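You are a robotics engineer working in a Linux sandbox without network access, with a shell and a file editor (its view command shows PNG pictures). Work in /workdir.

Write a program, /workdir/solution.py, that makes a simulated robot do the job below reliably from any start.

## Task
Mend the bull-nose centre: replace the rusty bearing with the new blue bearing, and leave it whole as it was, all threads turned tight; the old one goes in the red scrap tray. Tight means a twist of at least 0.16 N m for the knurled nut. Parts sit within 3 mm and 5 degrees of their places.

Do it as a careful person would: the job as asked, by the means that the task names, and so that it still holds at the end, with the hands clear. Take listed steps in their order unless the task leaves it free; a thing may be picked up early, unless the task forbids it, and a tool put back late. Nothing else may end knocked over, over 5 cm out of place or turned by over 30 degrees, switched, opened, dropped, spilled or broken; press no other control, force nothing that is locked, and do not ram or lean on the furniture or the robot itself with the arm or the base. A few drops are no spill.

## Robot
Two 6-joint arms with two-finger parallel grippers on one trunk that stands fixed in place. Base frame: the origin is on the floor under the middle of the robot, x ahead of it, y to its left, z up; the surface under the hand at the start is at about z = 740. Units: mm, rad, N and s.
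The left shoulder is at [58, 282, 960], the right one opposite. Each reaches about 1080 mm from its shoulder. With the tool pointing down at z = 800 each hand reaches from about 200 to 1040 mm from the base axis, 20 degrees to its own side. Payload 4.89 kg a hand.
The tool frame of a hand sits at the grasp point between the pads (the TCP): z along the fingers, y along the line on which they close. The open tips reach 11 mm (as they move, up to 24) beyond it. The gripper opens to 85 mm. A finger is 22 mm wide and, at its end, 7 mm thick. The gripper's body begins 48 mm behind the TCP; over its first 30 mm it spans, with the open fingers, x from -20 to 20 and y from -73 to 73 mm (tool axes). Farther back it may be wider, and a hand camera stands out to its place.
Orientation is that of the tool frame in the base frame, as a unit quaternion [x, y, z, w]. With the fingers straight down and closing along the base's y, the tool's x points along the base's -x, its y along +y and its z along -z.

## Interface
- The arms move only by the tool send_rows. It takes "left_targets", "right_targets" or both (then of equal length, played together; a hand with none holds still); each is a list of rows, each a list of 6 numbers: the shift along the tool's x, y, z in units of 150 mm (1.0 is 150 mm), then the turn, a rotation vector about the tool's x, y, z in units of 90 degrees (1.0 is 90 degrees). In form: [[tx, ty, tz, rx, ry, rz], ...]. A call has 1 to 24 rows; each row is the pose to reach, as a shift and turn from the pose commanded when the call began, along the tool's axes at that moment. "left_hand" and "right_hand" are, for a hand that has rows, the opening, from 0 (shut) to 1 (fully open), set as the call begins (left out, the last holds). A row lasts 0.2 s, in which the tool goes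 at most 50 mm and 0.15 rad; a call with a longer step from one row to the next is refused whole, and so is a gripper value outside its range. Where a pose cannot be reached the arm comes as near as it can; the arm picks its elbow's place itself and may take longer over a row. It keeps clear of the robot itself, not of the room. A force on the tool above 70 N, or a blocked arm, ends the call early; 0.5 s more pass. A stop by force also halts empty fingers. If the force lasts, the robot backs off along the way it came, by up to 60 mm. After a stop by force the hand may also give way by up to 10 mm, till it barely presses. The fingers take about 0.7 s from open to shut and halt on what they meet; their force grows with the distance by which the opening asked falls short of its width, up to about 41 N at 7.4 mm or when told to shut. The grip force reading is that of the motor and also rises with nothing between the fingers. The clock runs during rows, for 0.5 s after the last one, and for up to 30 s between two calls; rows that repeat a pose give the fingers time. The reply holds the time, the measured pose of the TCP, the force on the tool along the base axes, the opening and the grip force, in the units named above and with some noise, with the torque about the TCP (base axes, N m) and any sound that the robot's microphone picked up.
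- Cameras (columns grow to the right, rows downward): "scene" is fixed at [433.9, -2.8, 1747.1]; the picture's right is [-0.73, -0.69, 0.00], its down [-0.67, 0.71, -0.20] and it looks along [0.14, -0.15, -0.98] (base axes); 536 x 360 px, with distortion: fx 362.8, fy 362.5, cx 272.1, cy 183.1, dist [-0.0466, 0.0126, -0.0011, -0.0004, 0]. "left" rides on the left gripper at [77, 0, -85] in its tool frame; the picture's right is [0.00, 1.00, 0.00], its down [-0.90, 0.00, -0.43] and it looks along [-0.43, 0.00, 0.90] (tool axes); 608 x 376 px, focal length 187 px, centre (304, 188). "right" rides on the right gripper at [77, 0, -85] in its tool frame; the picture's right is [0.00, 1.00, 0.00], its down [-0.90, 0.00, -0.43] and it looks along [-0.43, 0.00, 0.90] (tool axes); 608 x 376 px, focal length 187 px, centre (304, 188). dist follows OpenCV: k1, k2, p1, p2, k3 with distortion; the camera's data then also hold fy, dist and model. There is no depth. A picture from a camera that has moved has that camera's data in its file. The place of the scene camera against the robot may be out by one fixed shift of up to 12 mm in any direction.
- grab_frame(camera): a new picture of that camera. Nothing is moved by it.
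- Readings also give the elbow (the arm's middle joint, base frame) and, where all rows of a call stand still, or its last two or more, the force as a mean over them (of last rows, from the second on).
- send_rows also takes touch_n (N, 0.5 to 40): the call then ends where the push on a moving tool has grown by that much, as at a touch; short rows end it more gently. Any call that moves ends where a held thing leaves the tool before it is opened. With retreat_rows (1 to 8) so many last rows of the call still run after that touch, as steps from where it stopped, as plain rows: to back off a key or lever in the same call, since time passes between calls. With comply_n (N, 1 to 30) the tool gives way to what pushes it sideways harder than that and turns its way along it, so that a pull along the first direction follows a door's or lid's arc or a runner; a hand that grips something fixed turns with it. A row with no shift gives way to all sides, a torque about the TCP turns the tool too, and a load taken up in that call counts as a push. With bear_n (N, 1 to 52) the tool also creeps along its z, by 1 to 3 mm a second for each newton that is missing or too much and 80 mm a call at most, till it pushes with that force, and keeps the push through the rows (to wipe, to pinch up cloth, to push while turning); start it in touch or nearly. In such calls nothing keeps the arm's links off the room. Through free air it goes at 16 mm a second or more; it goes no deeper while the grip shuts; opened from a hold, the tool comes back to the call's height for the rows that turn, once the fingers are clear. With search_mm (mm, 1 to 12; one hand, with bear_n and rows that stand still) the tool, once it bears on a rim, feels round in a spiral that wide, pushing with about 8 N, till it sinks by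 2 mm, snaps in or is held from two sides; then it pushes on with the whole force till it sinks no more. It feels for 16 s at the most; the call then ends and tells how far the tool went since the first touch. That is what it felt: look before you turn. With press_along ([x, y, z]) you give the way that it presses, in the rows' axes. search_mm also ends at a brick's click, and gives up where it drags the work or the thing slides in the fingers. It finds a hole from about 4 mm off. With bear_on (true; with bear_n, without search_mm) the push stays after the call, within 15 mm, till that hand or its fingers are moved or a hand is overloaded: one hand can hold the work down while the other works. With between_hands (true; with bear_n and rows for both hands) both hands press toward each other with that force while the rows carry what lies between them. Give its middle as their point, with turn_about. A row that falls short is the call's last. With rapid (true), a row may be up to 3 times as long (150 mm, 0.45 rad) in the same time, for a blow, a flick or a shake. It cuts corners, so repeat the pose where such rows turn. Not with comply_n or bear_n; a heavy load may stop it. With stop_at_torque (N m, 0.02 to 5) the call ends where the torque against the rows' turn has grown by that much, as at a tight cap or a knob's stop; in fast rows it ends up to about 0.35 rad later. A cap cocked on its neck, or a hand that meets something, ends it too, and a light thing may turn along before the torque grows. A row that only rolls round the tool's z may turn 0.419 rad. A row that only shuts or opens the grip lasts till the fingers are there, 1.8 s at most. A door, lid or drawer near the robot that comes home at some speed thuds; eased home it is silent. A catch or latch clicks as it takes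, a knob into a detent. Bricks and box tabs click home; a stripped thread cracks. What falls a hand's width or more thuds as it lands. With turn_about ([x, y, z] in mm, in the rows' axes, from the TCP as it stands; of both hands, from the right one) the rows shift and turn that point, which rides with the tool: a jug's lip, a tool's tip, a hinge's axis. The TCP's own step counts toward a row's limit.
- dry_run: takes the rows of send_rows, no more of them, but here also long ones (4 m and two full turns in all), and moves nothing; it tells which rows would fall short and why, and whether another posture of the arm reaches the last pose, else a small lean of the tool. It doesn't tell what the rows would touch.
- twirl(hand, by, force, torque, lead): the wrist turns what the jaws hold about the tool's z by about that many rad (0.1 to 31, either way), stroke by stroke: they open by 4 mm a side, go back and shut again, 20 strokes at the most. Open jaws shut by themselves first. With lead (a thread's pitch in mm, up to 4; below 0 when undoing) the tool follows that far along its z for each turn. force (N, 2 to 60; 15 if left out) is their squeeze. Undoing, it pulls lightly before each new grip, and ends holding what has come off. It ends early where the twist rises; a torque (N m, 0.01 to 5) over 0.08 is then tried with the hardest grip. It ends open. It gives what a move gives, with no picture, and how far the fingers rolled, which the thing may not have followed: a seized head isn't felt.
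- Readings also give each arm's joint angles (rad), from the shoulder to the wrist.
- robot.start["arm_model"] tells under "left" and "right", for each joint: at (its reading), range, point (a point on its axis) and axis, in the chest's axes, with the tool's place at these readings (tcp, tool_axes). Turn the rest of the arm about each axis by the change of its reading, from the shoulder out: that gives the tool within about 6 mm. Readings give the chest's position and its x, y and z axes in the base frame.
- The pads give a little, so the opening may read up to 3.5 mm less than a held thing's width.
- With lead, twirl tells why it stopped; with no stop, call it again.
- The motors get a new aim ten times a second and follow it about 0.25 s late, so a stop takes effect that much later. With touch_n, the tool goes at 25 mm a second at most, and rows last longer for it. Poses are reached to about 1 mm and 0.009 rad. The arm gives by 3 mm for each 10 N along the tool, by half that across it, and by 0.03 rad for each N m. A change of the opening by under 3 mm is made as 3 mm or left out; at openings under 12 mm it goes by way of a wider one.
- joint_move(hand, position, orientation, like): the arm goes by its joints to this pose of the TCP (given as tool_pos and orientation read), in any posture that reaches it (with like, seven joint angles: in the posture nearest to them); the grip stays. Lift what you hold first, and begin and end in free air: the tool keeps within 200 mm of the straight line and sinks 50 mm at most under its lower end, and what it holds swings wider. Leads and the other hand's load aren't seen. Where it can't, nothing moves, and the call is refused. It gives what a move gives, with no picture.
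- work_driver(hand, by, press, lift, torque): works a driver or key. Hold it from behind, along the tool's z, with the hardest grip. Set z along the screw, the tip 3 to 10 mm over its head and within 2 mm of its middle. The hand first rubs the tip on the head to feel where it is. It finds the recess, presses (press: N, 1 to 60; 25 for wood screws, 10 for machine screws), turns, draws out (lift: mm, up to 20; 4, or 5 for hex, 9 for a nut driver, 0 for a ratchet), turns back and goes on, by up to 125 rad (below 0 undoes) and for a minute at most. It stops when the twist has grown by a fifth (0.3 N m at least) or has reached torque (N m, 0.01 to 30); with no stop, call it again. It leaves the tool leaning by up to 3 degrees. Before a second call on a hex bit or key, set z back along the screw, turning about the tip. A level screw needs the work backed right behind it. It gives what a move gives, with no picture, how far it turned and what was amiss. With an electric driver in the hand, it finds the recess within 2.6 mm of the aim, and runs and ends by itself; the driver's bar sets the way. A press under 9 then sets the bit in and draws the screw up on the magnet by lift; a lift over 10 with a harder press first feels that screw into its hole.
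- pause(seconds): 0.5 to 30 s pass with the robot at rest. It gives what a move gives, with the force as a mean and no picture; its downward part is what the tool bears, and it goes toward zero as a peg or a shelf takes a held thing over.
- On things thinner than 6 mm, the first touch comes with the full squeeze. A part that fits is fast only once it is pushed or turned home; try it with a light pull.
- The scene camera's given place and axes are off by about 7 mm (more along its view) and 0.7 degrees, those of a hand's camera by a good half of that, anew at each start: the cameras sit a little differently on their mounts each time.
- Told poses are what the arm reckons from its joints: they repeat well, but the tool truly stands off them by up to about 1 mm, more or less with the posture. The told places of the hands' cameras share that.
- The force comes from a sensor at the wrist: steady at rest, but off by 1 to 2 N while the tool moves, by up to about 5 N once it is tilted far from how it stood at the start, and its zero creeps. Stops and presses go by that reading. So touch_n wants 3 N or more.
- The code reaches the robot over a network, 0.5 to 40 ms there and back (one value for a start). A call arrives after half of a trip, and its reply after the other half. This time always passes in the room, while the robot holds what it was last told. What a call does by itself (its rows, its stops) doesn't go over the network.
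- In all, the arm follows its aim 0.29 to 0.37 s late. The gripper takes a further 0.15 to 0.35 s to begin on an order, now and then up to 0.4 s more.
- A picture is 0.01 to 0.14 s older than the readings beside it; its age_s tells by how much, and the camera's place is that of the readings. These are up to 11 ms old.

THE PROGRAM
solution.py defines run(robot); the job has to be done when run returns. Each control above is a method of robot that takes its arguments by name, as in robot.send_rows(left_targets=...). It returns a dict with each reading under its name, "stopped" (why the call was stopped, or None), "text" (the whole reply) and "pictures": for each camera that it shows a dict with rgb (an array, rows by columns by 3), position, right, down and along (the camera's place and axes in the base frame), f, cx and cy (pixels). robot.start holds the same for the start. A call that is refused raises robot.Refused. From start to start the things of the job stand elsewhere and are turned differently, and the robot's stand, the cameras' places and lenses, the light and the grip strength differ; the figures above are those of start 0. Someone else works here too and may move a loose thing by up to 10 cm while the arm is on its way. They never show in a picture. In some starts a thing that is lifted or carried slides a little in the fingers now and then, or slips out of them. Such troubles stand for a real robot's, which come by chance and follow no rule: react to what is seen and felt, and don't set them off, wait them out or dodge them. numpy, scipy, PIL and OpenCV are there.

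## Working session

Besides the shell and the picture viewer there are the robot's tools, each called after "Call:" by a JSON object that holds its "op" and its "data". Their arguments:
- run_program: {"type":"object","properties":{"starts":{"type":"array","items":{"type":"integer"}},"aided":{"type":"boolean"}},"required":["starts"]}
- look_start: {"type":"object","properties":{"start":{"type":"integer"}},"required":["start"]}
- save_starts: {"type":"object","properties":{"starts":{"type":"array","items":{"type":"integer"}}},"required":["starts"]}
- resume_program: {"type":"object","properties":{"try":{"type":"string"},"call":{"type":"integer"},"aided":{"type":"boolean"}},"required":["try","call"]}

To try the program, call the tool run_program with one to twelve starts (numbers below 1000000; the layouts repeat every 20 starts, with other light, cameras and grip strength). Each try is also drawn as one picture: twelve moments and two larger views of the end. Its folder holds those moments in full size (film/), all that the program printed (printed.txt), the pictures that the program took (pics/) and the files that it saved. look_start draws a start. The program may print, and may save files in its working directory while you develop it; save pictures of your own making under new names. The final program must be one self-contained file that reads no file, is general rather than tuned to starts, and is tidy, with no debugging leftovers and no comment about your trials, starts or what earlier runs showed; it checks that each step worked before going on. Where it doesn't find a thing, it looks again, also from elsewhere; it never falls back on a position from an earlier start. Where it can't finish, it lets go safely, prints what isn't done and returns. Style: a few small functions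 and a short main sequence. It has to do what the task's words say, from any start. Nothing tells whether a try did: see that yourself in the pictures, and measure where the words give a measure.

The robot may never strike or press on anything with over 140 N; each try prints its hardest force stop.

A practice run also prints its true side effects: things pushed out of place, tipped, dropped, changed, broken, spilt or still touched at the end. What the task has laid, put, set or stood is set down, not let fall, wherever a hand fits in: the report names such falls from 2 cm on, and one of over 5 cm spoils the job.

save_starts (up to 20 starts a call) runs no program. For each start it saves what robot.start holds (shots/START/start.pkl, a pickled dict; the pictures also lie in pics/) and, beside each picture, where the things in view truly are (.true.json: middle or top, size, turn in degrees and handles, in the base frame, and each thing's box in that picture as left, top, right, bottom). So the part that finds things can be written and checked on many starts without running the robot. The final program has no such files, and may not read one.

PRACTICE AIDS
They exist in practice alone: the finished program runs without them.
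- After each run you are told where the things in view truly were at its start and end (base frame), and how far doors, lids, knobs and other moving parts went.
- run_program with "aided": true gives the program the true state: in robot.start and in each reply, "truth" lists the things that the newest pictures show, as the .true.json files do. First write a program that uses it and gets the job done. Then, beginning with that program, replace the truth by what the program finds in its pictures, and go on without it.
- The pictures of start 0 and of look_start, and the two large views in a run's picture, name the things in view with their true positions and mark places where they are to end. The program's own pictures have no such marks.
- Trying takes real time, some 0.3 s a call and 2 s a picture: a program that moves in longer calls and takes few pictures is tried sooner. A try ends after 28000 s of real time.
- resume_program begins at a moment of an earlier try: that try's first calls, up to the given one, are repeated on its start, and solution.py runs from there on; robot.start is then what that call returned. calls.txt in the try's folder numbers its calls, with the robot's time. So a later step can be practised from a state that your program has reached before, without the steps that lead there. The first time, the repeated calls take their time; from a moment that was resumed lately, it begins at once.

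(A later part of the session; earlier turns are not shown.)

View /workdir/dev/m1.png

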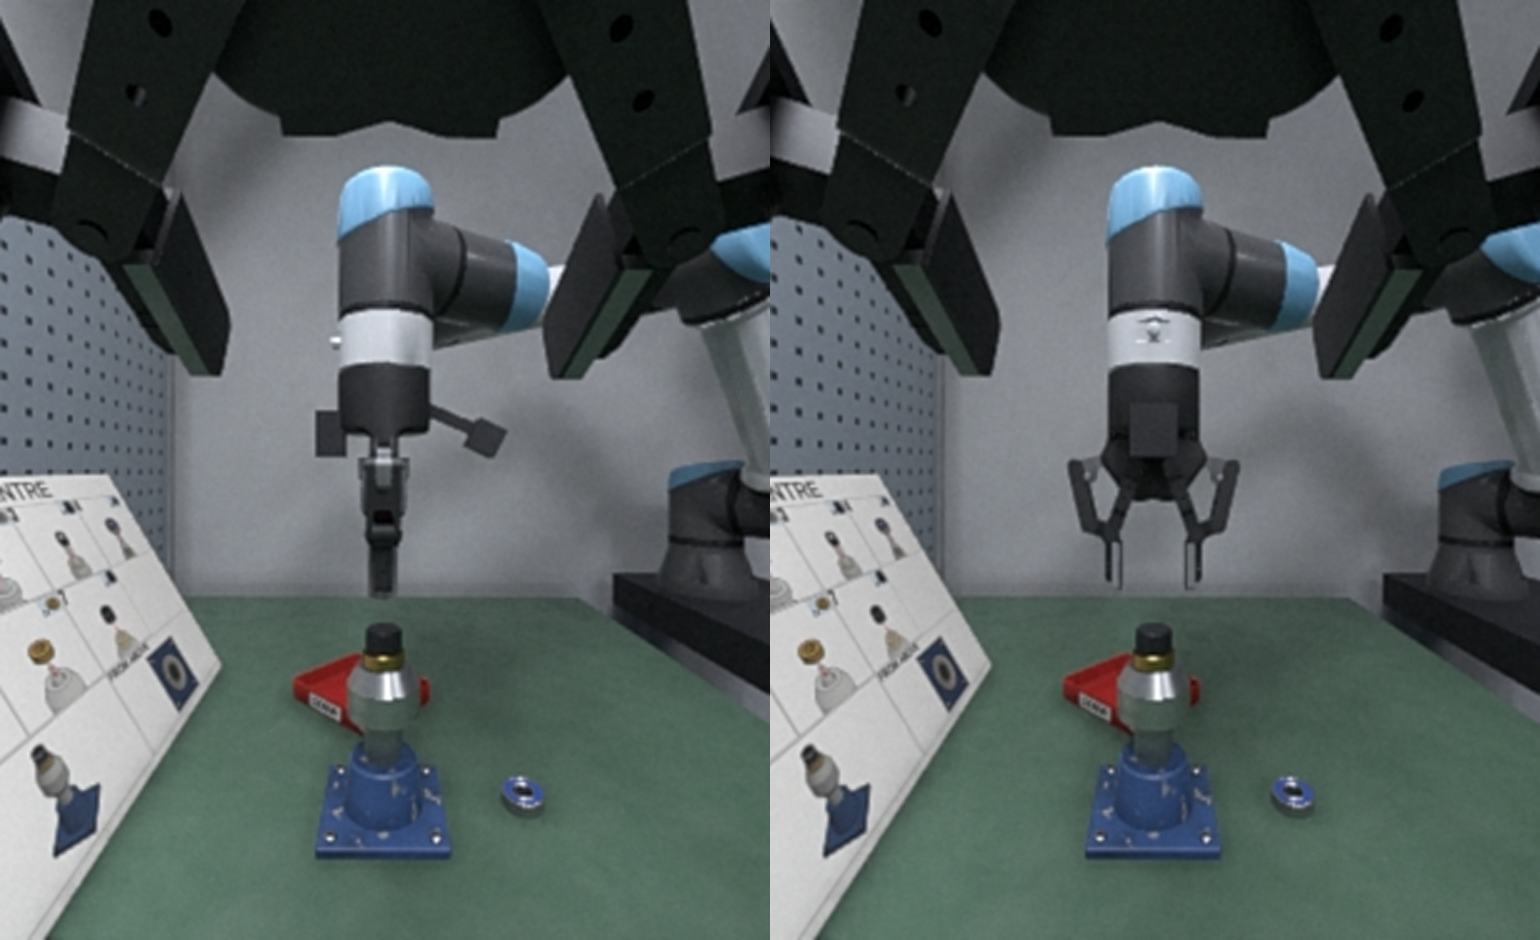

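```bash
cd /workdir; cat > dev/v1.py <<'E'
import numpy as np, cv2, pickle
from collections import namedtuple
from scipy.spatial.transform import Rotation as Rot

TABLE = 740.0
Part = namedtuple('Part', 'name width height tips seat')
NUT = Part('knurled nut', 30, 17, 2.0, 870)
COLLAR = Part('brass clamp collar', 34, 14, 5.0, 855)
CONE = Part('centre cone', 58, 39, 5.0, 820)
RUSTY = Part('rusty bearing', 35, 11, 1.2, 844)
BLUE = Part('blue bearing', 35, 11, 1.2, 844)
HIGH = 920.0
LOG = []

class Trouble(Exception): pass

def down(yaw=0.0):
    return Rot.from_euler('z', yaw) * Rot.from_euler('y', np.pi)
def reach(w):
    return 11 + 57.15 * (np.sqrt(1 - (w / 114.3 - 0.103) ** 2) - 0.767)

class Arm:
    def __init__(self, robot, side):
        self.robot, self.side, self.r = robot, side, robot.start
        self.sync()
    def get(self, k): return np.array(self.r[self.side + '_' + k], float)
    @property
    def pos(self): return self.get('tool_pos')
    @property
    def rot(self): return Rot.from_quat(self.get('orientation'))
    @property
    def yaw(self):
        j = self.get('joint angles'); rough = (j[0] - j[6]) * (1 if self.side == 'right' else -1)
        x = self.R.apply([1, 0, 0]); y = np.arctan2(-x[1], -x[0])
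        return y + 2*np.pi*np.round((rough - y) / (2*np.pi))
    def sync(self):
        self.P, self.R = self.pos, self.rot
    def rows(self, poses, hand=None, **kw):
        rows = [np.r_[self.R.inv().apply(p - self.P) / 150, (self.R.inv() * r).as_rotvec() / (np.pi / 2)].tolist() for p, r in poses]
        kw[self.side + '_targets'] = rows
        if hand is not None: kw[self.side + '_hand'] = float(np.clip(hand / 85.0, 0, 1))
        self.r = self.robot.send_rows(**kw)
        p0 = self.P
        self.P, self.R = poses[-1]
        st = self.r['stopped']
        if st and 'row\'s line' in st:
            d = self.P - p0
            self.P = p0 + d * np.dot(self.pos - p0, d) / max(np.dot(d, d), 1e-9)
        elif st or 'bear_n' in kw or 'comply_n' in kw: self.sync()
        extra = [l for l in self.r['text'].split('\n') if not l.startswith(('time','left','right','chest')) and 'as much as was asked' not in l]
        if extra: brief(self, 'NOTE')
        return self.r
    def go(self, pos, yaw=None, step=40.0, hand=None, hold=1, **kw):
        pos = np.array(pos, float)
        if yaw is None: yaw = self.yaw
        while True:
            p0, y0 = self.P, self.yaw
            roll = 0.35 if np.linalg.norm(pos - p0) < 1e-3 and False else 0.13
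            n = int(max(1, np.ceil(np.linalg.norm(pos - p0) / step), np.ceil(abs(yaw - y0) / roll)))
            m = min(n, 24 - hold)
            poses = [(p0 + (pos - p0) * k / n, down(y0 + (yaw - y0) * k / n)) for k in range(1, m + 1)]
            self.rows(poses + poses[-1:] * hold, hand, **kw)
            if m == n or self.r['stopped']: return self.r['stopped']
    def up(self, z, **kw): return self.go([*self.P[:2], z], **kw)
    def still(self, n=3, hand=None, **kw):
        return self.rows([(self.P, self.R)] * n, hand, **kw)
    def snap(self, tag=''):
        r = self.robot.grab_frame(camera=self.side)
        LOG.append(dict(tag=tag, pic=r['pictures'][self.side], truth=r.get('truth'), pos=self.pos, quat=self.get('orientation'), width=float(self.get('width'))))
        for t in r.get('truth', []): SEEN[t['name']] = t
        return r
SEEN = {}
def brief(a, tag=''):
    r = a.r
    print(f"[{tag}] t={r['time']} pos={a.pos} err={np.round(a.pos-a.P,1)} F={a.get('contact_force')} M={a.get('moment')} w={a.get('width')} gf={a.get('finger_force')}")
    extra = [l for l in r['text'].split('\n') if not l.startswith(('time','left','right','chest')) and 'as much as was asked' not in l]
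    if extra: print('    ', extra)

def inhand(a, part, tag):
    r = a.snap(tag + ':' + part.name)
    for t in r['truth']:
        if t['name'] == part.name:
            print('   HELD', tag, part.name, 'rel', a.rot.inv().apply(np.array(t['centre']) - a.pos).round(1), 'tilt', t['tilt'], 'at', t['centre'], 'w', a.get('width'))
            return
    print('   HELD', tag, part.name, 'not seen')

def holds(a, part):
    if abs(a.get('width') - part.width) > 3:
        brief(a, 'LOST ' + part.name)
        a.go([*a.P[:2], 1000], hand=85); a.snap('lost'); a.robot.grab_frame(camera='scene')
        print(SEEN.get(part.name))
        raise Trouble('lost ' + part.name)

def yaw_for(xy, axis):
    d = xy - axis
    best = None
    for yaw in sorted(np.radians(np.arange(-130, 170, 10)), key=abs):
        q = down(yaw).inv().apply([*-d, 0])[:2]
        gap = min(np.hypot(*np.maximum(np.abs(q - c) - h, 0)) for c, h in (((0, 0), (20, 68)), ((48, 0), (50, 17)), ((-40, 0), (16, 20)))) - 30
        s = min(gap, 15)
        if best is None or s > best[0] + 0.5: best = (s, yaw)
    return best[1]

def where(a, part):
    xy = np.array(SEEN[part.name]['centre'][:2])
    for k in range(4):
        a.go([*xy, HIGH], yaw_for(xy, AX[0]), hand=part.width + 20); a.snap('look:' + part.name)
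        new = np.array(SEEN[part.name]['centre'][:2])
        if np.linalg.norm(new - xy) < 3: return new
        print('MOVED', part.name, xy, new)
        xy = new
    return xy
AX = []

def pick(a, part):
    xy = where(a, part)
    z = TABLE + part.tips + reach(part.width)
    yaw = yaw_for(xy, AX[0])
    a.go([*xy, z + 45], yaw); a.snap('near:' + part.name)
    new = np.array(SEEN[part.name]['centre'][:2])
    if np.linalg.norm(new - xy) > 3:
        print('MOVED LATE', part.name, xy, new); a.up(HIGH); return pick(a, part)
    if np.linalg.norm(xy - AX[0]) > 105:
        a.go([*xy, z + 45], yaw + np.pi / 2 * (1 if yaw <= 0.5 else -1)) if False else None
    a.go([*xy, z], step=15); a.still(3, 0); holds(a, part)
    inhand(a, part, 'picked')
    a.up(HIGH); holds(a, part); inhand(a, part, 'lifted')

def set_down(a, part, xy, floor=TABLE):
    z = floor + part.tips + reach(part.width)
    a.go([*xy, HIGH], 0); holds(a, part); inhand(a, part, 'carried')
    a.go([*xy, z + 14]); holds(a, part); inhand(a, part, 'lowered')
    a.go([*xy, z - 4], step=1.5, touch_n=3.5); print('   set down', part.name, round(a.pos[2] - z, 1))
    a.still(3, part.width + 14)
    a.up(z + 45); a.snap('near:' + part.name); a.up(HIGH); a.snap('look:' + part.name)
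    print('   now', SEEN[part.name]['centre'], SEEN[part.name]['tilt'])

def take_off(a, part):
    a.go([*AX[0], HIGH], 0, hand=part.width + 16); a.snap('stack:' + part.name)
    z = part.seat + part.tips + reach(part.width)
    a.go([*AX[0], z], step=20); a.still(3, 0); holds(a, part); inhand(a, part, 'gripped')
    a.up(HIGH, step=8); holds(a, part); inhand(a, part, 'lifted')

def fit(a, part):
    axis = AX[0]
    grasp = part.tips + reach(part.width)
    a.go([*axis, HIGH], 0); holds(a, part); inhand(a, part, 'over')
    seat = part.seat + (8 if part is NUT else 0) + grasp
    a.go([*axis, 884 + grasp]); a.go(a.P + [*(axis - a.pos[:2]), 0]); brief(a, 'aimed')
    for k in range(6):
        a.up(seat - 4, step=1.5, touch_n=5, hold=2); brief(a, f'fit {part.name} short {a.pos[2] - seat:.1f}')
        if a.pos[2] - seat < 1.2: break
        a.go([*a.pos[:2], a.P[2] + 1])
    inhand(a, part, 'seated')
    if a.pos[2] - seat > 1.5: raise Trouble('not seated')
    if part is not NUT:
        a.still(3, part.width + 14); a.up(HIGH)

def run(robot):
    try: job(robot)
    except Trouble as e: print('TROUBLE', e)
    pickle.dump(LOG, open('log.pkl', 'wb'))

def job(robot):
    for t in robot.start['truth']: SEEN[t['name']] = t
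    o = Arm(robot, 'left'); o.go([450, 520, 1150], step=45)
    a = Arm(robot, 'right'); a.r = o.r
    for p in ([600, -200, 1080], [800, -200, 1040], [800, 50, 1040], [600, 50, 1080]):
        a.go(p, 0); a.snap('survey')
    axis = np.array(SEEN[NUT.name]['centre'][:2])
    tray = np.array(SEEN['centre scrap']['top'][:2])
    print('leaflet', SEEN.get('leaflet'))
    for yaw, z in ((0, 990), (0, 925), (-np.pi / 2, 925), (np.pi / 2, 925), (np.pi, 925)):
        a.go([*axis, z], min(yaw, 3.0), hand=46); a.snap('nut')
    z = NUT.seat + NUT.tips + reach(NUT.width)
    a.go([*axis, z], np.pi / 2); a.still(3, 0); x = a.pos[0]; a.still(2, 44)
    a.go([x, axis[1], z], 0); a.still(3, 0); y = a.pos[1]; a.still(2, 44)
    AX.append(np.array([x, y])); print('axis', AX[0], axis)
    a.go([*AX[0], z])
    for k in range(4):
        a.r = robot.twirl(hand='right', by=-25.0, force=40, lead=-1.5); a.sync(); brief(a, 'twirl')
        if a.r['stopped']: break
    holds(a, NUT); inhand(a, NUT, 'off'); a.up(HIGH, step=10); holds(a, NUT)
    spots, blue = [], np.array(SEEN[BLUE.name]['centre'][:2])
    cands = [axis + [dx, dy] for dx in range(-260, 1, 10) for dy in range(-200, 201, 10)]
    cands.sort(key=lambda c: np.linalg.norm(c - axis))
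    for c in cands:
        if np.linalg.norm(c - axis) > 135 and np.linalg.norm(c - tray) > 150 and all(np.linalg.norm(c - s) > 95 for s in spots + [blue]) and len(spots) < 3: spots.append(c)
    print('spots', spots)
    set_down(a, NUT, spots[0])
    take_off(a, COLLAR); set_down(a, COLLAR, spots[1])
    take_off(a, CONE); set_down(a, CONE, spots[2])
    take_off(a, RUSTY)
    a.go([*tray, HIGH]); a.snap('tray'); new = np.array(SEEN['centre scrap']['top'][:2])
    if np.linalg.norm(new - tray) > 3: print('MOVED tray', tray, new)
    set_down(a, RUSTY, new, 743.5)
    for part in (BLUE, CONE, COLLAR, NUT):
        pick(a, part); fit(a, part)
    a.still(4, bear_n=6)
    for k in range(4):
        a.r = robot.twirl(hand='right', by=25.0, force=30, lead=1.5, torque=0.25); a.sync(); brief(a, 'twirl')
        if a.r['stopped']: break
    a.up(HIGH + 20); a.go(a.P, 0); a.snap('end')
E
cp dev/v1.py solution.py
```

```text
(no output)
```

Call:
{"op": "run_program", "data": {"starts": [1,2,3,4,5,6], "aided": true}}

```text
start 1: the program ran to its end; ended at 45 s after 31 calls; force stops 1, the hardest at 72 N; side effects: none; picture: runs/012_start1/film.png
truly, at the start (base frame, mm): blue bearing middle [662.0, 19.0, 745.0], turned 162.0 degrees; centre cone middle [740.0, 50.0, 839.0], turned -90.0 degrees; brass clamp collar middle [740.0, 50.0, 862.0], turned -90.0 degrees; knurled nut middle [740.0, 50.0, 878.0], turned -90.0 degrees; centre scrap top [758.0, -95.0, 744.0], turned -5.0 degrees; red scrap tray middle [758.0, -95.0, 752.0], turned -5.0 degrees
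truly, at the end (base frame, mm): blue bearing middle [662.0, 19.0, 745.0], turned 162.0 degrees; centre cone middle [740.0, 50.0, 839.0], turned -90.0 degrees; brass clamp collar middle [740.0, 50.0, 862.0], turned -90.0 degrees; knurled nut middle [740.0, 50.0, 878.0], turned -90.0 degrees; centre scrap top [758.0, -95.0, 744.0], turned -5.0 degrees; red scrap tray middle [758.0, -95.0, 752.0], turned -5.0 degrees; leaflet middle [992.0, 180.0, 873.0], turned -85.0 degrees
leaflet {'name': 'leaflet', 'centre': [992.0, 180.0, 873.0], 'size': [420.0, 193.0, 265.0], 'yaw': -85.0, 'tilt': 0, 'foot_top_z': [740.0, 1005.0]}
[NOTE] t=36.4 pos=[716.6  25.4 894.1] err=[0. 0. 0.] F=[-4.7 -1.2 -0.3] M=[-0.08 -0.01  0.08] w=43.9 gf=0.2
     ['stops so far: 1, the hardest at 72 N', 'stopped in row 14 (right hand): the force on the tool passed its limit at 72 N (the readings are from after the stop); the commanded pose is now the measured one']
[NOTE] t=38.2 pos=[715.4  25.2 894.2] err=[-1.2 -0.2  0.1] F=[ 0.1  0.7 -0.8] M=[-0.08  0.01  0.  ] w=0.0 gf=31.9
     ['stops so far: 1, the hardest at 72 N']
[NOTE] t=39.9 pos=[715.4  25.2 894.2] err=[-1.2 -0.2  0.1] F=[ 0.3  0.3 -1.1] M=[-0.02  0.04 -0.01] w=43.9 gf=0.1
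     ['stops so far: 1, the hardest at 72 N']
axis [739.8  25.2] [740.  50.]
[NOTE] t=40.9 pos=[718.1  25.6 894.1] err=[-21.7   0.4  -1.5] F=[-61.   -9.1   5.8] M=[-0.06  0.66  1.45] w=43.9 gf=0.1
     ['stops so far: 1, the hardest at 72 N']
[twirl] t=43.6 pos=[717.6  22.  897.8] err=[0. 0. 0.] F=[ 0.4  0.6 -0.8] M=[-0.06  0.07  0.02] w=0.0 gf=31.6
     ['stops so far: 1, the hardest at 72 N', 'fingers rolled: 0.0', 'strokes: 0', 'stopped: the jaws are shut, and hold nothing']
[LOST knurled nut] t=43.6 pos=[717.6  22.  897.8] err=[0. 0. 0.] F=[ 0.4  0.6 -0.8] M=[-0.06  0.07  0.02] w=0.0 gf=31.6
     ['stops so far: 1, the hardest at 72 N', 'fingers rolled: 0.0', 'strokes: 0', 'stopped: the jaws are shut, and hold nothing']
[NOTE] t=45.0 pos=[ 718.3   22.  1000.5] err=[0.7 0.  0.5] F=[ 0.   0.5 -0.2] M=[-0.03  0.   -0.01] w=84.8 gf=0.0
     ['stops so far: 1, the hardest at 72 N']
{'name': 'knurled nut', 'centre': [740.0, 50.0, 878.0], 'size': [30.0, 30.0, 17.0], 'yaw': -90.0, 'tilt': 0, 'foot_top_z': [870.0, 887.0]}
TROUBLE lost knurled nut

start 2: the program ran to its end; ended at 45 s after 31 calls; force stops 0; side effects: none; picture: runs/012_start2/film.png
truly, at the start (base frame, mm): blue bearing middle [604.0, 171.0, 745.0], turned -31.0 degrees; centre cone middle [640.0, 50.0, 839.0], turned -90.0 degrees; brass clamp collar middle [640.0, 50.0, 862.0], turned -90.0 degrees; knurled nut middle [640.0, 50.0, 878.0], turned -90.0 degrees; centre scrap top [661.0, -175.0, 744.0], turned -66.0 degrees; red scrap tray middle [661.0, -175.0, 752.0], turned -66.0 degrees
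truly, at the end (base frame, mm): blue bearing middle [604.0, 171.0, 745.0], turned -31.0 degrees; centre cone middle [640.0, 50.0, 839.0], turned -90.0 degrees; brass clamp collar middle [640.0, 50.0, 862.0], turned -90.0 degrees; knurled nut middle [640.0, 50.0, 879.0], turned 45.0 degrees; centre scrap top [661.0, -175.0, 744.0], turned -66.0 degrees; red scrap tray middle [661.0, -175.0, 752.0], turned -66.0 degrees; leaflet middle [953.0, -53.0, 873.0], turned -90.0 degrees
leaflet {'name': 'leaflet', 'centre': [953.0, -53.0, 873.0], 'size': [420.0, 193.0, 265.0], 'yaw': -90.0, 'tilt': 0, 'foot_top_z': [740.0, 1005.0]}
axis [639.3  23.1] [640.  50.]
[twirl] t=43.7 pos=[638.1  -0.9 893.7] err=[0. 0. 0.] F=[ 0.3  0.5 -0.5] M=[-0.05  0.04  0.  ] w=0.0 gf=34.1
     ['fingers rolled: 0.0', 'strokes: 0', 'stopped: the jaws are shut, and hold nothing']
[LOST knurled nut] t=43.7 pos=[638.1  -0.9 893.7] err=[0. 0. 0.] F=[ 0.3  0.5 -0.5] M=[-0.05  0.04  0.  ] w=0.0 gf=34.1
     ['fingers rolled: 0.0', 'strokes: 0', 'stopped: the jaws are shut, and hold nothing']
{'name': 'knurled nut', 'centre': [640.0, 50.0, 879.0], 'size': [30.0, 30.0, 17.0], 'yaw': 45.0, 'tilt': 0, 'foot_top_z': [871.0, 888.0]}
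TROUBLE lost knurled nut

start 3: the program ran to its end; ended at 48 s after 31 calls; force stops 2, the hardest at 72 N; side effects: none; picture: runs/012_start3/film.png
truly, at the start (base frame, mm): blue bearing middle [609.0, -71.0, 745.0], turned 6.0 degrees; centre cone middle [690.0, 0.0, 839.0], turned -90.0 degrees; brass clamp collar middle [690.0, 0.0, 862.0], turned -90.0 degrees; knurled nut middle [690.0, 0.0, 878.0], turned -90.0 degrees; centre scrap top [561.0, -267.0, 744.0], turned -126.0 degrees
truly, at the end (base frame, mm): blue bearing middle [609.0, -71.0, 745.0], turned 6.0 degrees; centre cone middle [690.0, 0.0, 839.0], turned -90.0 degrees; brass clamp collar middle [690.0, 0.0, 862.0], turned -119.0 degrees; knurled nut middle [690.0, 0.0, 878.0], turned -90.0 degrees; centre scrap top [561.0, -267.0, 744.0], turned -126.0 degrees; leaflet middle [957.0, -6.0, 873.0], turned -80.0 degrees; red scrap tray middle [561.0, -267.0, 752.0], turned -126.0 degrees
leaflet {'name': 'leaflet', 'centre': [957.0, -6.0, 873.0], 'size': [420.0, 193.0, 265.0], 'yaw': -80.0, 'tilt': 0, 'foot_top_z': [740.0, 1005.0]}
[NOTE] t=39.1 pos=[666.6 -24.4 893.2] err=[0. 0. 0.] F=[-4.9 -2.8  0.9] M=[0.04 0.03 0.1 ] w=44.0 gf=0.1
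     ['stops so far: 1, the hardest at 71 N', 'stopped in row 14 (right hand): the force on the tool passed its limit at 71 N (the readings are from after the stop); the commanded pose is now the measured one']
[NOTE] t=41.1 pos=[667.9 -23.4 892.2] err=[ 1.3  1.  -1. ] F=[ 0.4 -0.2  0. ] M=[ 0.01  0.05 -0.01] w=0.0 gf=26.9
     ['stops so far: 1, the hardest at 71 N']
[NOTE] t=42.7 pos=[665.8 -24.  891.3] err=[-0.8  0.4 -1.9] F=[-7.4 -2.4 -0.5] M=[-0.08  0.25  0.15] w=43.7 gf=0.1
     ['stops so far: 1, the hardest at 71 N']
axis [689.7 -23.4] [690.   0.]
[NOTE] t=43.8 pos=[667.3 -23.7 890.9] err=[0. 0. 0.] F=[-3.8 -2.2  0.9] M=[0.05 0.21 0.07] w=43.7 gf=0.1
     ['stops so far: 2, the hardest at 72 N', 'stopped in row 2 (right hand): the force on the tool passed its limit at 72 N (the readings are from after the stop); the commanded pose is now the measured one']
[twirl] t=46.6 pos=[667.5 -23.5 890.9] err=[0. 0. 0.] F=[0.6 0.  0. ] M=[-0.01  0.1  -0.01] w=0.0 gf=30.6
     ['stops so far: 2, the hardest at 72 N', 'fingers rolled: 0.0', 'strokes: 0', 'stopped: the jaws are shut, and hold nothing']
[LOST knurled nut] t=46.6 pos=[667.5 -23.5 890.9] err=[0. 0. 0.] F=[0.6 0.  0. ] M=[-0.01  0.1  -0.01] w=0.0 gf=30.6
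     ['stops so far: 2, the hardest at 72 N', 'fingers rolled: 0.0', 'strokes: 0', 'stopped: the jaws are shut, and hold nothing']
[NOTE] t=48.0 pos=[ 666.7  -23.2 1000. ] err=[-0.8  0.3  0. ] F=[ 0.2 -0.6 -0.5] M=[ 0.08  0.02 -0.01] w=85.1 gf=0.1
     ['stops so far: 2, the hardest at 72 N']
{'name': 'knurled nut', 'centre': [690.0, 0.0, 878.0], 'size': [30.0, 30.0, 17.0], 'yaw': -90.0, 'tilt': 0, 'foot_top_z': [870.0, 887.0]}
TROUBLE lost knurled nut

start 4: the program ran to its end; ended at 46 s after 31 calls; force stops 0; side effects: none; picture: runs/012_start4/film.png
truly, at the start (base frame, mm): blue bearing middle [664.0, -35.0, 745.0], turned -100.0 degrees; centre cone middle [840.0, 50.0, 839.0], turned -90.0 degrees; brass clamp collar middle [840.0, 50.0, 862.0], turned -90.0 degrees; knurled nut middle [840.0, 50.0, 878.0], turned -90.0 degrees; centre scrap top [899.0, -159.0, 744.0], turned -100.0 degrees
truly, at the end (base frame, mm): blue bearing middle [664.0, -35.0, 745.0], turned -100.0 degrees; centre cone middle [840.0, 50.0, 839.0], turned -90.0 degrees; brass clamp collar middle [840.0, 50.0, 862.0], turned -90.0 degrees; knurled nut middle [840.0, 50.0, 878.0], turned -90.0 degrees; centre scrap top [899.0, -159.0, 744.0], turned -100.0 degrees; red scrap tray middle [899.0, -159.0, 752.0], turned -100.0 degrees; leaflet middle [1104.0, 87.0, 873.0], turned -95.0 degrees
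leaflet {'name': 'leaflet', 'centre': [1104.0, 87.0, 873.0], 'size': [420.0, 193.0, 265.0], 'yaw': -95.0, 'tilt': 0, 'foot_top_z': [740.0, 1005.0]}
axis [820.   25.5] [840.  50.]
[twirl] t=44.7 pos=[8.000e+02 7.000e-01 9.016e+02] err=[0. 0. 0.] F=[0.  0.5 0.1] M=[-0.07  0.    0.  ] w=0.0 gf=27.4
     ['fingers rolled: 0.0', 'strokes: 0', 'stopped: the jaws are shut, and hold nothing']
[LOST knurled nut] t=44.7 pos=[8.000e+02 7.000e-01 9.016e+02] err=[0. 0. 0.] F=[0.  0.5 0.1] M=[-0.07  0.    0.  ] w=0.0 gf=27.4
     ['fingers rolled: 0.0', 'strokes: 0', 'stopped: the jaws are shut, and hold nothing']
{'name': 'knurled nut', 'centre': [840.0, 50.0, 878.0], 'size': [30.0, 30.0, 17.0], 'yaw': -90.0, 'tilt': 0, 'foot_top_z': [870.0, 887.0]}
TROUBLE lost knurled nut

start 5: the program ran to its end; ended at 49 s after 31 calls; force stops 0; side effects: none; picture: runs/012_start5/film.png
truly, at the start (base frame, mm): blue bearing middle [640.0, 28.0, 745.0], turned 7.0 degrees; centre cone middle [740.0, 0.0, 839.0], turned -90.0 degrees; brass clamp collar middle [740.0, 0.0, 862.0], turned -90.0 degrees; knurled nut middle [740.0, 0.0, 878.0], turned -90.0 degrees; centre scrap top [594.0, -216.0, 744.0], turned 9.0 degrees
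truly, at the end (base frame, mm): blue bearing middle [640.0, 28.0, 745.0], turned 7.0 degrees; centre cone middle [740.0, 0.0, 839.0], turned -90.0 degrees; brass clamp collar middle [740.0, 0.0, 862.0], turned -90.0 degrees; knurled nut middle [740.0, 0.0, 879.0], turned 46.0 degrees; centre scrap top [594.0, -216.0, 744.0], turned 9.0 degrees; red scrap tray middle [594.0, -216.0, 752.0], turned 9.0 degrees; leaflet middle [1032.0, -138.0, 873.0], turned -99.0 degrees
leaflet {'name': 'leaflet', 'centre': [1032.0, -138.0, 873.0], 'size': [420.0, 193.0, 265.0], 'yaw': -99.0, 'tilt': 0, 'foot_top_z': [740.0, 1005.0]}
axis [738.7 -27.5] [740.   0.]
[twirl] t=47.3 pos=[737.5 -52.1 894.5] err=[0. 0. 0.] F=[ 0.2 -0.4 -0.5] M=[ 0.07  0.03 -0.01] w=0.0 gf=29.9
     ['fingers rolled: 0.0', 'strokes: 0', 'stopped: the jaws are shut, and hold nothing']
[LOST knurled nut] t=47.3 pos=[737.5 -52.1 894.5] err=[0. 0. 0.] F=[ 0.2 -0.4 -0.5] M=[ 0.07  0.03 -0.01] w=0.0 gf=29.9
     ['fingers rolled: 0.0', 'strokes: 0', 'stopped: the jaws are shut, and hold nothing']
{'name': 'knurled nut', 'centre': [740.0, 0.0, 879.0], 'size': [30.0, 30.0, 17.0], 'yaw': 46.0, 'tilt': 0, 'foot_top_z': [871.0, 888.0]}
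TROUBLE lost knurled nut

start 6: the program ran to its end; ended at 47 s after 31 calls; force stops 1, the hardest at 75 N; side effects: none; picture: runs/012_start6/film.png
truly, at the start (base frame, mm): blue bearing middle [828.0, 51.0, 745.0], turned -160.0 degrees; centre cone middle [740.0, 50.0, 839.0], turned -90.0 degrees; brass clamp collar middle [740.0, 50.0, 862.0], turned -90.0 degrees; knurled nut middle [740.0, 50.0, 878.0], turned -90.0 degrees; centre scrap top [508.0, -86.0, 744.0], turned 64.0 degrees; red scrap tray middle [508.0, -86.0, 752.0], turned 64.0 degrees
truly, at the end (base frame, mm): blue bearing middle [828.0, 51.0, 745.0], turned -160.0 degrees; centre cone middle [740.0, 50.0, 839.0], turned -90.0 degrees; brass clamp collar middle [740.0, 50.0, 862.0], turned -90.0 degrees; knurled nut middle [740.0, 50.0, 879.0], turned -89.0 degrees; centre scrap top [508.0, -86.0, 744.0], turned 64.0 degrees; leaflet middle [989.0, -16.0, 873.0], turned -93.0 degrees; red scrap tray middle [508.0, -86.0, 752.0], turned 64.0 degrees
leaflet {'name': 'leaflet', 'centre': [989.0, -16.0, 873.0], 'size': [420.0, 193.0, 265.0], 'yaw': -93.0, 'tilt': 0, 'foot_top_z': [740.0, 1005.0]}
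[NOTE] t=37.8 pos=[717.6  24.7 894.8] err=[0. 0. 0.] F=[-4.3 -1.7  2.3] M=[0.05 0.14 0.1 ] w=44.5 gf=0.1
     ['stops so far: 1, the hardest at 75 N', 'stopped in row 14 (right hand): the force on the tool passed its limit at 75 N (the readings are from after the stop); the commanded pose is now the measured one']
[NOTE] t=39.6 pos=[716.7  24.6 894.9] err=[-0.9 -0.1  0.1] F=[0.4 0.1 0.2] M=[-0.03  0.06 -0.01] w=0.0 gf=29.2
     ['stops so far: 1, the hardest at 75 N']
[NOTE] t=41.3 pos=[716.7  24.7 895. ] err=[-0.9  0.   0.2] F=[0.3 0.4 0.1] M=[-0.05  0.04  0.  ] w=44.5 gf=0.1
     ['stops so far: 1, the hardest at 75 N']
axis [740.9  24.6] [740.  50.]
[NOTE] t=42.4 pos=[718.9  24.7 895.1] err=[-22.    0.1  -0.5] F=[-62.4 -11.5   7.6] M=[0.1  0.69 1.49] w=44.5 gf=0.1
     ['stops so far: 1, the hardest at 75 N']
[twirl] t=45.1 pos=[719.5  21.2 898.3] err=[0. 0. 0.] F=[ 0.  -0.2  0.1] M=[0.02 0.   0.  ] w=0.0 gf=27.0
     ['stops so far: 1, the hardest at 75 N', 'fingers rolled: 0.0', 'strokes: 0', 'stopped: the jaws are shut, and hold nothing']
[LOST knurled nut] t=45.1 pos=[719.5  21.2 898.3] err=[0. 0. 0.] F=[ 0.  -0.2  0.1] M=[0.02 0.   0.  ] w=0.0 gf=27.0
     ['stops so far: 1, the hardest at 75 N', 'fingers rolled: 0.0', 'strokes: 0', 'stopped: the jaws are shut, and hold nothing']
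[NOTE] t=46.5 pos=[719.4  21.5 999.6] err=[-0.1  0.3 -0.4] F=[ 0.1  0.  -0.3] M=[0.01 0.02 0.  ] w=85.1 gf=0.1
     ['stops so far: 1, the hardest at 75 N']
{'name': 'knurled nut', 'centre': [740.0, 50.0, 879.0], 'size': [30.0, 30.0, 17.0], 'yaw': -89.0, 'tilt': 0, 'foot_top_z': [870.0, 887.0]}
TROUBLE lost knurled nut
```

```bash
cd /workdir; ls runs runs/012*
```

```text
runs:
002_start17
003_start0
004_start0
005_start0
006_start0
007_start0
008_start0
009_start0
010_start0
011_start20
012_start1
012_start2
012_start3
012_start4
012_start5
012_start6

runs/012_start1:
calls.txt
film
film.png
log.pkl
pics
printed.txt
solution.py

runs/012_start2:
calls.txt
film
film.png
log.pkl
pics
printed.txt
solution.py

runs/012_start3:
calls.txt
film
film.png
log.pkl
pics
printed.txt
solution.py

runs/012_start4:
calls.txt
film
film.png
log.pkl
pics
printed.txt
solution.py

runs/012_start5:
calls.txt
film
film.png
log.pkl
pics
printed.txt
solution.py

runs/012_start6:
calls.txt
film
film.png
log.pkl
pics
printed.txt
solution.py
```

```bash
cd /workdir; python3 -c "
import pickle, numpy as np
for s in (2,4):
    L=pickle.load(open(f'runs/012_start{s}/log.pkl','rb'))
    for l in L: print(s,l['tag'],l['pos'],l['quat'])
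"; cat runs/012_start4/calls.txt | tr '\n' ';'
```

```text
2 survey [ 599.6 -199.7 1079.4] [ 0.     1.     0.    -0.001]
2 survey [ 799.9 -200.  1039.5] [ 0.     1.     0.    -0.001]
2 survey [ 798.8   26.  1038.6] [0.    1.    0.    0.002]
2 survey [ 598.4   24.9 1078.7] [0.    1.    0.    0.003]
2 nut [638.7  25.4 989. ] [0.    1.    0.    0.003]
2 nut [639.2  25.7 923.8] [0.    1.    0.    0.003]
2 nut [639.3  25.9 923.8] [0.707 0.707 0.001 0.002]
2 nut [639.   25.7 923.6] [-0.707  0.707  0.001  0.004]
2 nut [639.4  26.  923.9] [ 0.997 -0.071  0.002 -0.001]
2 lost [ 6.3800e+02 -1.0000e+00  1.0002e+03] [0. 1. 0. 0.]
4 survey [ 599.7 -200.4 1079.8] [0. 1. 0. 0.]
4 survey [ 799.9 -200.3 1040. ] [ 0.     1.     0.    -0.001]
4 survey [ 798.4   25.4 1039.7] [0.    1.    0.001 0.001]
4 survey [ 598.5   25.5 1078.7] [0.    1.    0.    0.002]
4 nut [819.5  25.  995.5] [0.    1.    0.001 0.003]
4 nut [819.   25.4 931.2] [0.    1.    0.001 0.003]
4 nut [819.9  25.4 930.9] [0.708 0.707 0.002 0.003]
4 nut [820.1  25.8 931.1] [ 0.708 -0.706  0.    -0.001]
4 nut [819.6  25.5 931. ] [ 0.997 -0.071  0.002 -0.001]
4 lost [7.998e+02 8.000e-01 9.997e+02] [-0.001  1.     0.     0.   ]
1 2.3 s send_rows;2 3.4 s send_rows;3 3.4 s grab_frame;4 5.5 s send_rows;5 5.5 s grab_frame;6 7.7 s send_rows;7 7.7 s grab_frame;8 9.9 s send_rows;9 9.9 s grab_frame;10 12.1 s send_rows;11 12.1 s grab_frame;12 13.4 s send_rows;13 13.4 s grab_frame;14 16.9 s send_rows;15 16.9 s grab_frame;16 22.4 s send_rows;17 23.7 s send_rows;18 23.7 s grab_frame;19 26.8 s send_rows;20 26.8 s grab_frame;21 29.9 s send_rows;22 32.0 s send_rows;23 33.6 s send_rows;24 37.1 s send_rows;25 39.2 s send_rows;26 40.9 s send_rows;27 41.9 s send_rows;28 44.7 s twirl;29 46.2 s send_rows;30 46.2 s grab_frame;31 46.2 s grab_frame;
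```

```bash
cd /workdir; sed '/^def run(robot)/,$d' dev/v1.py > solution.py; cat >> solution.py <<'E'
def show(r):
    print({k: v for k, v in r.items() if k not in ('text', 'truth', 'pictures', 'chest position', 'chest axes') and not k.startswith('left_')})
def run(robot):
    o = Arm(robot, 'left'); o.go([450, 520, 1150], step=45)
    a = Arm(robot, 'right'); a.r = o.r
    for p in ([600, -200, 1080], [800, -200, 1040]):
        a.go(p, 0)
    rows = [[0, 35 * k / 150, 0, 0, 0, 0] for k in range(1, 10)]
    r = robot.dry_run(right_targets=rows); print(r['text'], r.keys())
    a.go([800, 50, 1040], 0); show(a.r); print(a.r['text'])
    a.still(); show(a.r)
    a.sync(); a.go([800, 50, 1040], 0); show(a.r)
    a.sync(); a.go([840, 50, 990], 0); show(a.r)
    a.sync(); a.go([840, 50, 930], 0); show(a.r)
    a.sync(); a.go([840, 150, 930], 0); show(a.r)
E
```

```text
(no output)
```

Call:
{"op": "run_program", "data": {"starts": [4], "aided": true}}

```text
start 4: the program ran to its end; ended at 13 s after 10 calls; force stops 0; side effects: none; picture: runs/013_start4/film.png
truly, at the start (base frame, mm): blue bearing middle [664.0, -35.0, 745.0], turned -100.0 degrees; centre cone middle [840.0, 50.0, 839.0], turned -90.0 degrees; brass clamp collar middle [840.0, 50.0, 862.0], turned -90.0 degrees; knurled nut middle [840.0, 50.0, 878.0], turned -90.0 degrees; centre scrap top [899.0, -159.0, 744.0], turned -100.0 degrees
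truly, at the end (base frame, mm): blue bearing middle [664.0, -35.0, 745.0], turned -100.0 degrees; centre cone middle [840.0, 50.0, 839.0], turned -90.0 degrees; brass clamp collar middle [840.0, 50.0, 862.0], turned -90.0 degrees; knurled nut middle [840.0, 50.0, 878.0], turned -90.0 degrees; centre scrap top [899.0, -159.0, 744.0], turned -100.0 degrees; red scrap tray middle [899.0, -159.0, 752.0], turned -100.0 degrees; leaflet middle [1104.0, 87.0, 873.0], turned -95.0 degrees
inger_force': 0.1, 'right_joint angles': [0.387, 1.155, 0.0, 0.024, 1.185, 1.571, 0.387], 'right_elbow': [417.1, -267.0, 1132.0], "right joints allow a turn about the tool's z of": [2.618, -3.316]}
{'stopped': None, 'time': 9.9, 'right_tool_pos': [797.6, 29.2, 1039.2], 'right_orientation': [0.0, 1.0, 0.001, 0.004], 'right_contact_force': [0.4, -0.1, -0.1], 'right_moment': [0.02, 0.06, 0.0], 'right_width': 85.3, 'right_finger_force': 0.0, 'right_joint angles': [0.391, 1.159, 0.0, 0.021, 1.185, 1.571, 0.391], 'right_elbow': [416.9, -264.9, 1130.1], 'right hand out of reach, approached as far as the arm can': 'row 1 (row 1: joint 3 at its end (1 is at the shoulder); short by 21.0 mm and 0.0 rad)', "right joints allow a turn about the tool's z of": [2.618, -3.316]}
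{'stopped': None, 'time': 10.8, 'right_tool_pos': [800.4, 30.4, 1034.5], 'right_orientation': [0.0, 1.0, 0.002, 0.005], 'right_contact_force': [-0.1, 0.1, -0.4], 'right_moment': [-0.01, -0.04, -0.01], 'right_width': 85.3, 'right_finger_force': 0.1, 'right_joint angles': [0.391, 1.164, 0.0, 0.021, 1.196, 1.571, 0.391], 'right_elbow': [417.8, -265.1, 1127.9], 'right hand out of reach, approached as far as the arm can': 'row 1 (row 1: joint 3 at its end (1 is at the shoulder); short by 29.0 mm and 0.017 rad)', "right joints allow a turn about the tool's z of": [2.618, -3.316]}
{'stopped': None, 'time': 11.8, 'right_tool_pos': [811.4, 35.9, 998.3], 'right_orientation': [0.0, 1.0, 0.001, 0.003], 'right_contact_force': [0.3, -0.1, 0.2], 'right_moment': [0.01, 0.04, 0.02], 'right_width': 85.3, 'right_finger_force': 0.1, 'right_joint angles': [0.393, 1.199, 0.0, 0.049, 1.251, 1.571, 0.393], 'right_elbow': [422.9, -262.0, 1115.3], 'right hand out of reach, approached as far as the arm can': 'row 2 (row 2: joint 3 at its end (1 is at the shoulder); short by 38.0 mm and 0.0 rad)', "right joints allow a turn about the tool's z of": [2.618, -3.316]}
{'stopped': None, 'time': 12.7, 'right_tool_pos': [811.9, 39.9, 995.3], 'right_orientation': [0.0, 1.0, 0.002, 0.004], 'right_contact_force': [0.0, 0.0, 0.2], 'right_moment': [0.01, 0.0, 0.01], 'right_width': 85.3, 'right_finger_force': 0.0, 'right_joint angles': [0.396, 1.21, 0.0, 0.031, 1.251, 1.571, 0.396], 'right_elbow': [424.1, -260.1, 1110.0], 'right hand out of reach, approached as far as the arm can': 'row 1 (row 1: joint 3 at its end (1 is at the shoulder); short by 29.0 mm and 0.017 rad)', "right joints allow a turn about the tool's z of": [2.618, -3.316]}
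```

```bash
cd /workdir; head -c 3500 runs/013*/printed.txt
```

```text
right hand would fall short: row 7, 8, 9 (row 7: joint 3 at its end (1 is at the shoulder); short by 20.0 mm and 0.0 rad; no clear posture reaches the last pose from here; it does with the tool turned by [0.367, -0.367, 0.0] rad about the base axes) dict_keys(['stopped', 'text', 'right hand would fall short', 'truth', 'pictures'])
{'stopped': None, 'time': 7.7, 'right_tool_pos': [798.8, 25.4, 1039.3], 'right_orientation': [0.0, 1.0, 0.001, 0.002], 'right_contact_force': [0.4, -0.1, 0.3], 'right_moment': [0.01, 0.05, 0.01], 'right_width': 85.3, 'right_finger_force': 0.1, 'right_joint angles': [0.386, 1.157, 0.0, 0.021, 1.182, 1.571, 0.386], 'right_elbow': [418.0, -266.9, 1131.0], 'right hand out of reach, approached as far as the arm can': 'row 7 (row 7: joint 3 at its end (1 is at the shoulder); short by 25.0 mm and 0.0 rad)', "right joints allow a turn about the tool's z of": [2.618, -3.316]}
time: 7.7
left_tool_pos: [450.0, 519.9, 1149.7]
left_orientation: [-0.001, 1.0, -0.001, 0.001]
left_contact_force: [0.3, -0.4, -0.5]
left_moment: [0.06, 0.04, 0.01]
left_width: 85.3
left_finger_force: 0.0
left_joint angles: [-0.592, -0.267, 0.0, 1.782, 1.517, 1.569, -0.588]
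left_elbow: [-28.8, 352.0, 1370.0]
right_tool_pos: [798.8, 25.4, 1039.3]
right_orientation: [0.0, 1.0, 0.001, 0.002]
right_contact_force: [0.4, -0.1, 0.3]
right_moment: [0.01, 0.05, 0.01]
right_width: 85.3
right_finger_force: 0.1
right_joint angles: [0.386, 1.157, 0.0, 0.021, 1.182, 1.571, 0.386]
right_elbow: [418.0, -266.9, 1131.0]
right hand out of reach, approached as far as the arm can: row 7 (row 7: joint 3 at its end (1 is at the shoulder); short by 25.0 mm and 0.0 rad)
right joints allow a turn about the tool's z of: [2.618, -3.316]
chest position: [0.2, 0.0, 960.2]
chest axes: [[1.0, 0.0001, 0.0], [-0.0001, 1.0, 0.0], [0.0, 0.0, 1.0]]
{'stopped': None, 'time': 9.0, 'right_tool_pos': [798.7, 25.7, 1039.3], 'right_orientation': [0.0, 1.0, 0.001, 0.002], 'right_contact_force': [0.1, 0.1, 0.1], 'right_mean force': [0.05, -0.06, 0.11], 'right_moment': [-0.01, 0.02, 0.01], 'right_width': 85.3, 'right_finger_force': 0.1, 'right_joint angles': [0.387, 1.155, 0.0, 0.024, 1.185, 1.571, 0.387], 'right_elbow': [417.1, -267.0, 1132.0], "right joints allow a turn about the tool's z of": [2.618, -3.316]}
{'stopped': None, 'time': 9.9, 'right_tool_pos': [797.6, 29.2, 1039.2], 'right_orientation': [0.0, 1.0, 0.001, 0.004], 'right_contact_force': [0.4, -0.1, -0.1], 'right_moment': [0.02, 0.06, 0.0], 'right_width': 85.3, 'right_finger_force': 0.0, 'right_joint angles': [0.391, 1.159, 0.0, 0.021, 1.185, 1.571, 0.391], 'right_elbow': [416.9, -264.9, 1130.1], 'right hand out of reach, approached as far as the arm can': 'row 1 (row 1: joint 3 at its end (1 is at the shoulder); short by 21.0 mm and 0.0 rad)', "right joints allow a turn about the tool's z of": [2.618, -3.316]}
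{'stopped': None, 'time': 10.8, 'right_tool_pos': [800.4, 30.4, 1034.5], 'right_orientation': [0.0, 1.0, 0.002, 0.005], 'right_contact_force': [-0.1, 0.1, -0.4], 'right_moment': [-0.01, -0.04, -0.01], 'right_width': 85.3, 'right_finger_force': 0.1, 'right_joint angles': [0.391, 1.164, 0.0, 0.021, 1.196, 1.571, 0.391], 'right_elbow': [417.8, -265.1, 1127.9], 'right hand out of reach, approached as far as the arm can': 'row 1 (row 1: joint 3 at its end (1 is at the shoulder); short by 29.0 mm and 0.017 rad)', "right joints allow a turn about the tool's z of": [2.618, -3.316]}
{'stopped': None, 'time': 11.8, 'right_tool_pos'
```

```bash
cd /workdir; python3 - <<'E'
s=open('dev/v1.py').read()
s=s.replace("""        extra = [l for l in self.r['text']""","""        if any('out of reach' in k for k in self.r): print(self.r['text']); raise Trouble('reach')
        extra = [l for l in self.r['text']""")
s=s.replace("""    def up(self, z""","""    def far(self, xy): return np.hypot(xy[0] - 60, xy[1] - (420 if self.side == 'left' else -420))
    def home(self):
        self.up(max(self.P[2], 940)); self.go([430, 400 if self.side == 'left' else -400, 1130], 0, step=45)
    def up(self, z""")
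old=s[s.index("    o = Arm(robot, 'left'); o.go"):s.index("    print('leaflet'")]
s=s.replace(old,"""    axis = np.array(SEEN[NUT.name]['centre'][:2])
    tray = np.array(SEEN['centre scrap']['top'][:2])
    o = Arm(robot, 'left'); a = Arm(robot, 'right')
    o.go([450, 350, 1100], 0); a.go([450, -350, 1100], 0); a.snap('survey'); o.snap('survey')
    o.go([640, 200, 1100], 0); a.go([640, -200, 1100], 0); a.snap('survey'); o.snap('survey')
    if a.far(axis) > 850: a, o = o, a
    o.home()
""")
s=s.replace("a.r = robot.twirl(hand='right'","a.r = robot.twirl(hand=a.side")
s=s.replace("((0, 990), (0, 925), (-np.pi / 2, 925), (np.pi / 2, 925), (np.pi, 925))","((0, 990), (0, 925), (-np.pi / 2, 925), (np.pi / 2, 925))")
s=s.replace("and len(spots) < 3: spots.append(c)","and len(spots) < 4 and a.far(c) < 850 and (len(spots) < 3 or o.far(c) < 850): spots.append(c)")
s=s.replace("""    a.go([*tray, HIGH]); a.snap('tray'); new = np.array(SEEN['centre scrap']['top'][:2])
    if np.linalg.norm(new - tray) > 3: print('MOVED tray', tray, new)
    set_down(a, RUSTY, new, 743.5)
""","""    b = a
    if a.far(tray) > 880:
        set_down(a, RUSTY, spots[3]); a.home(); b = o; pick(b, RUSTY)
    b.go([*tray, HIGH], 0); b.snap('tray'); new = np.array(SEEN['centre scrap']['top'][:2])
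    if np.linalg.norm(new - tray) > 3: print('MOVED tray', tray, new)
    set_down(b, RUSTY, new, 743.5)
    if b is o: o.home()
""")
s=s.replace("np.arange(-130, 170, 10)","np.arange(-140, 150, 10)")
s=s.replace("def run(robot):\n","def run(robot):\n    LOG.clear(); SEEN.clear(); AX.clear()\n")
open('dev/v1.py','w').write(s)
E
cp dev/v1.py solution.py
```

```text
(no output)
```

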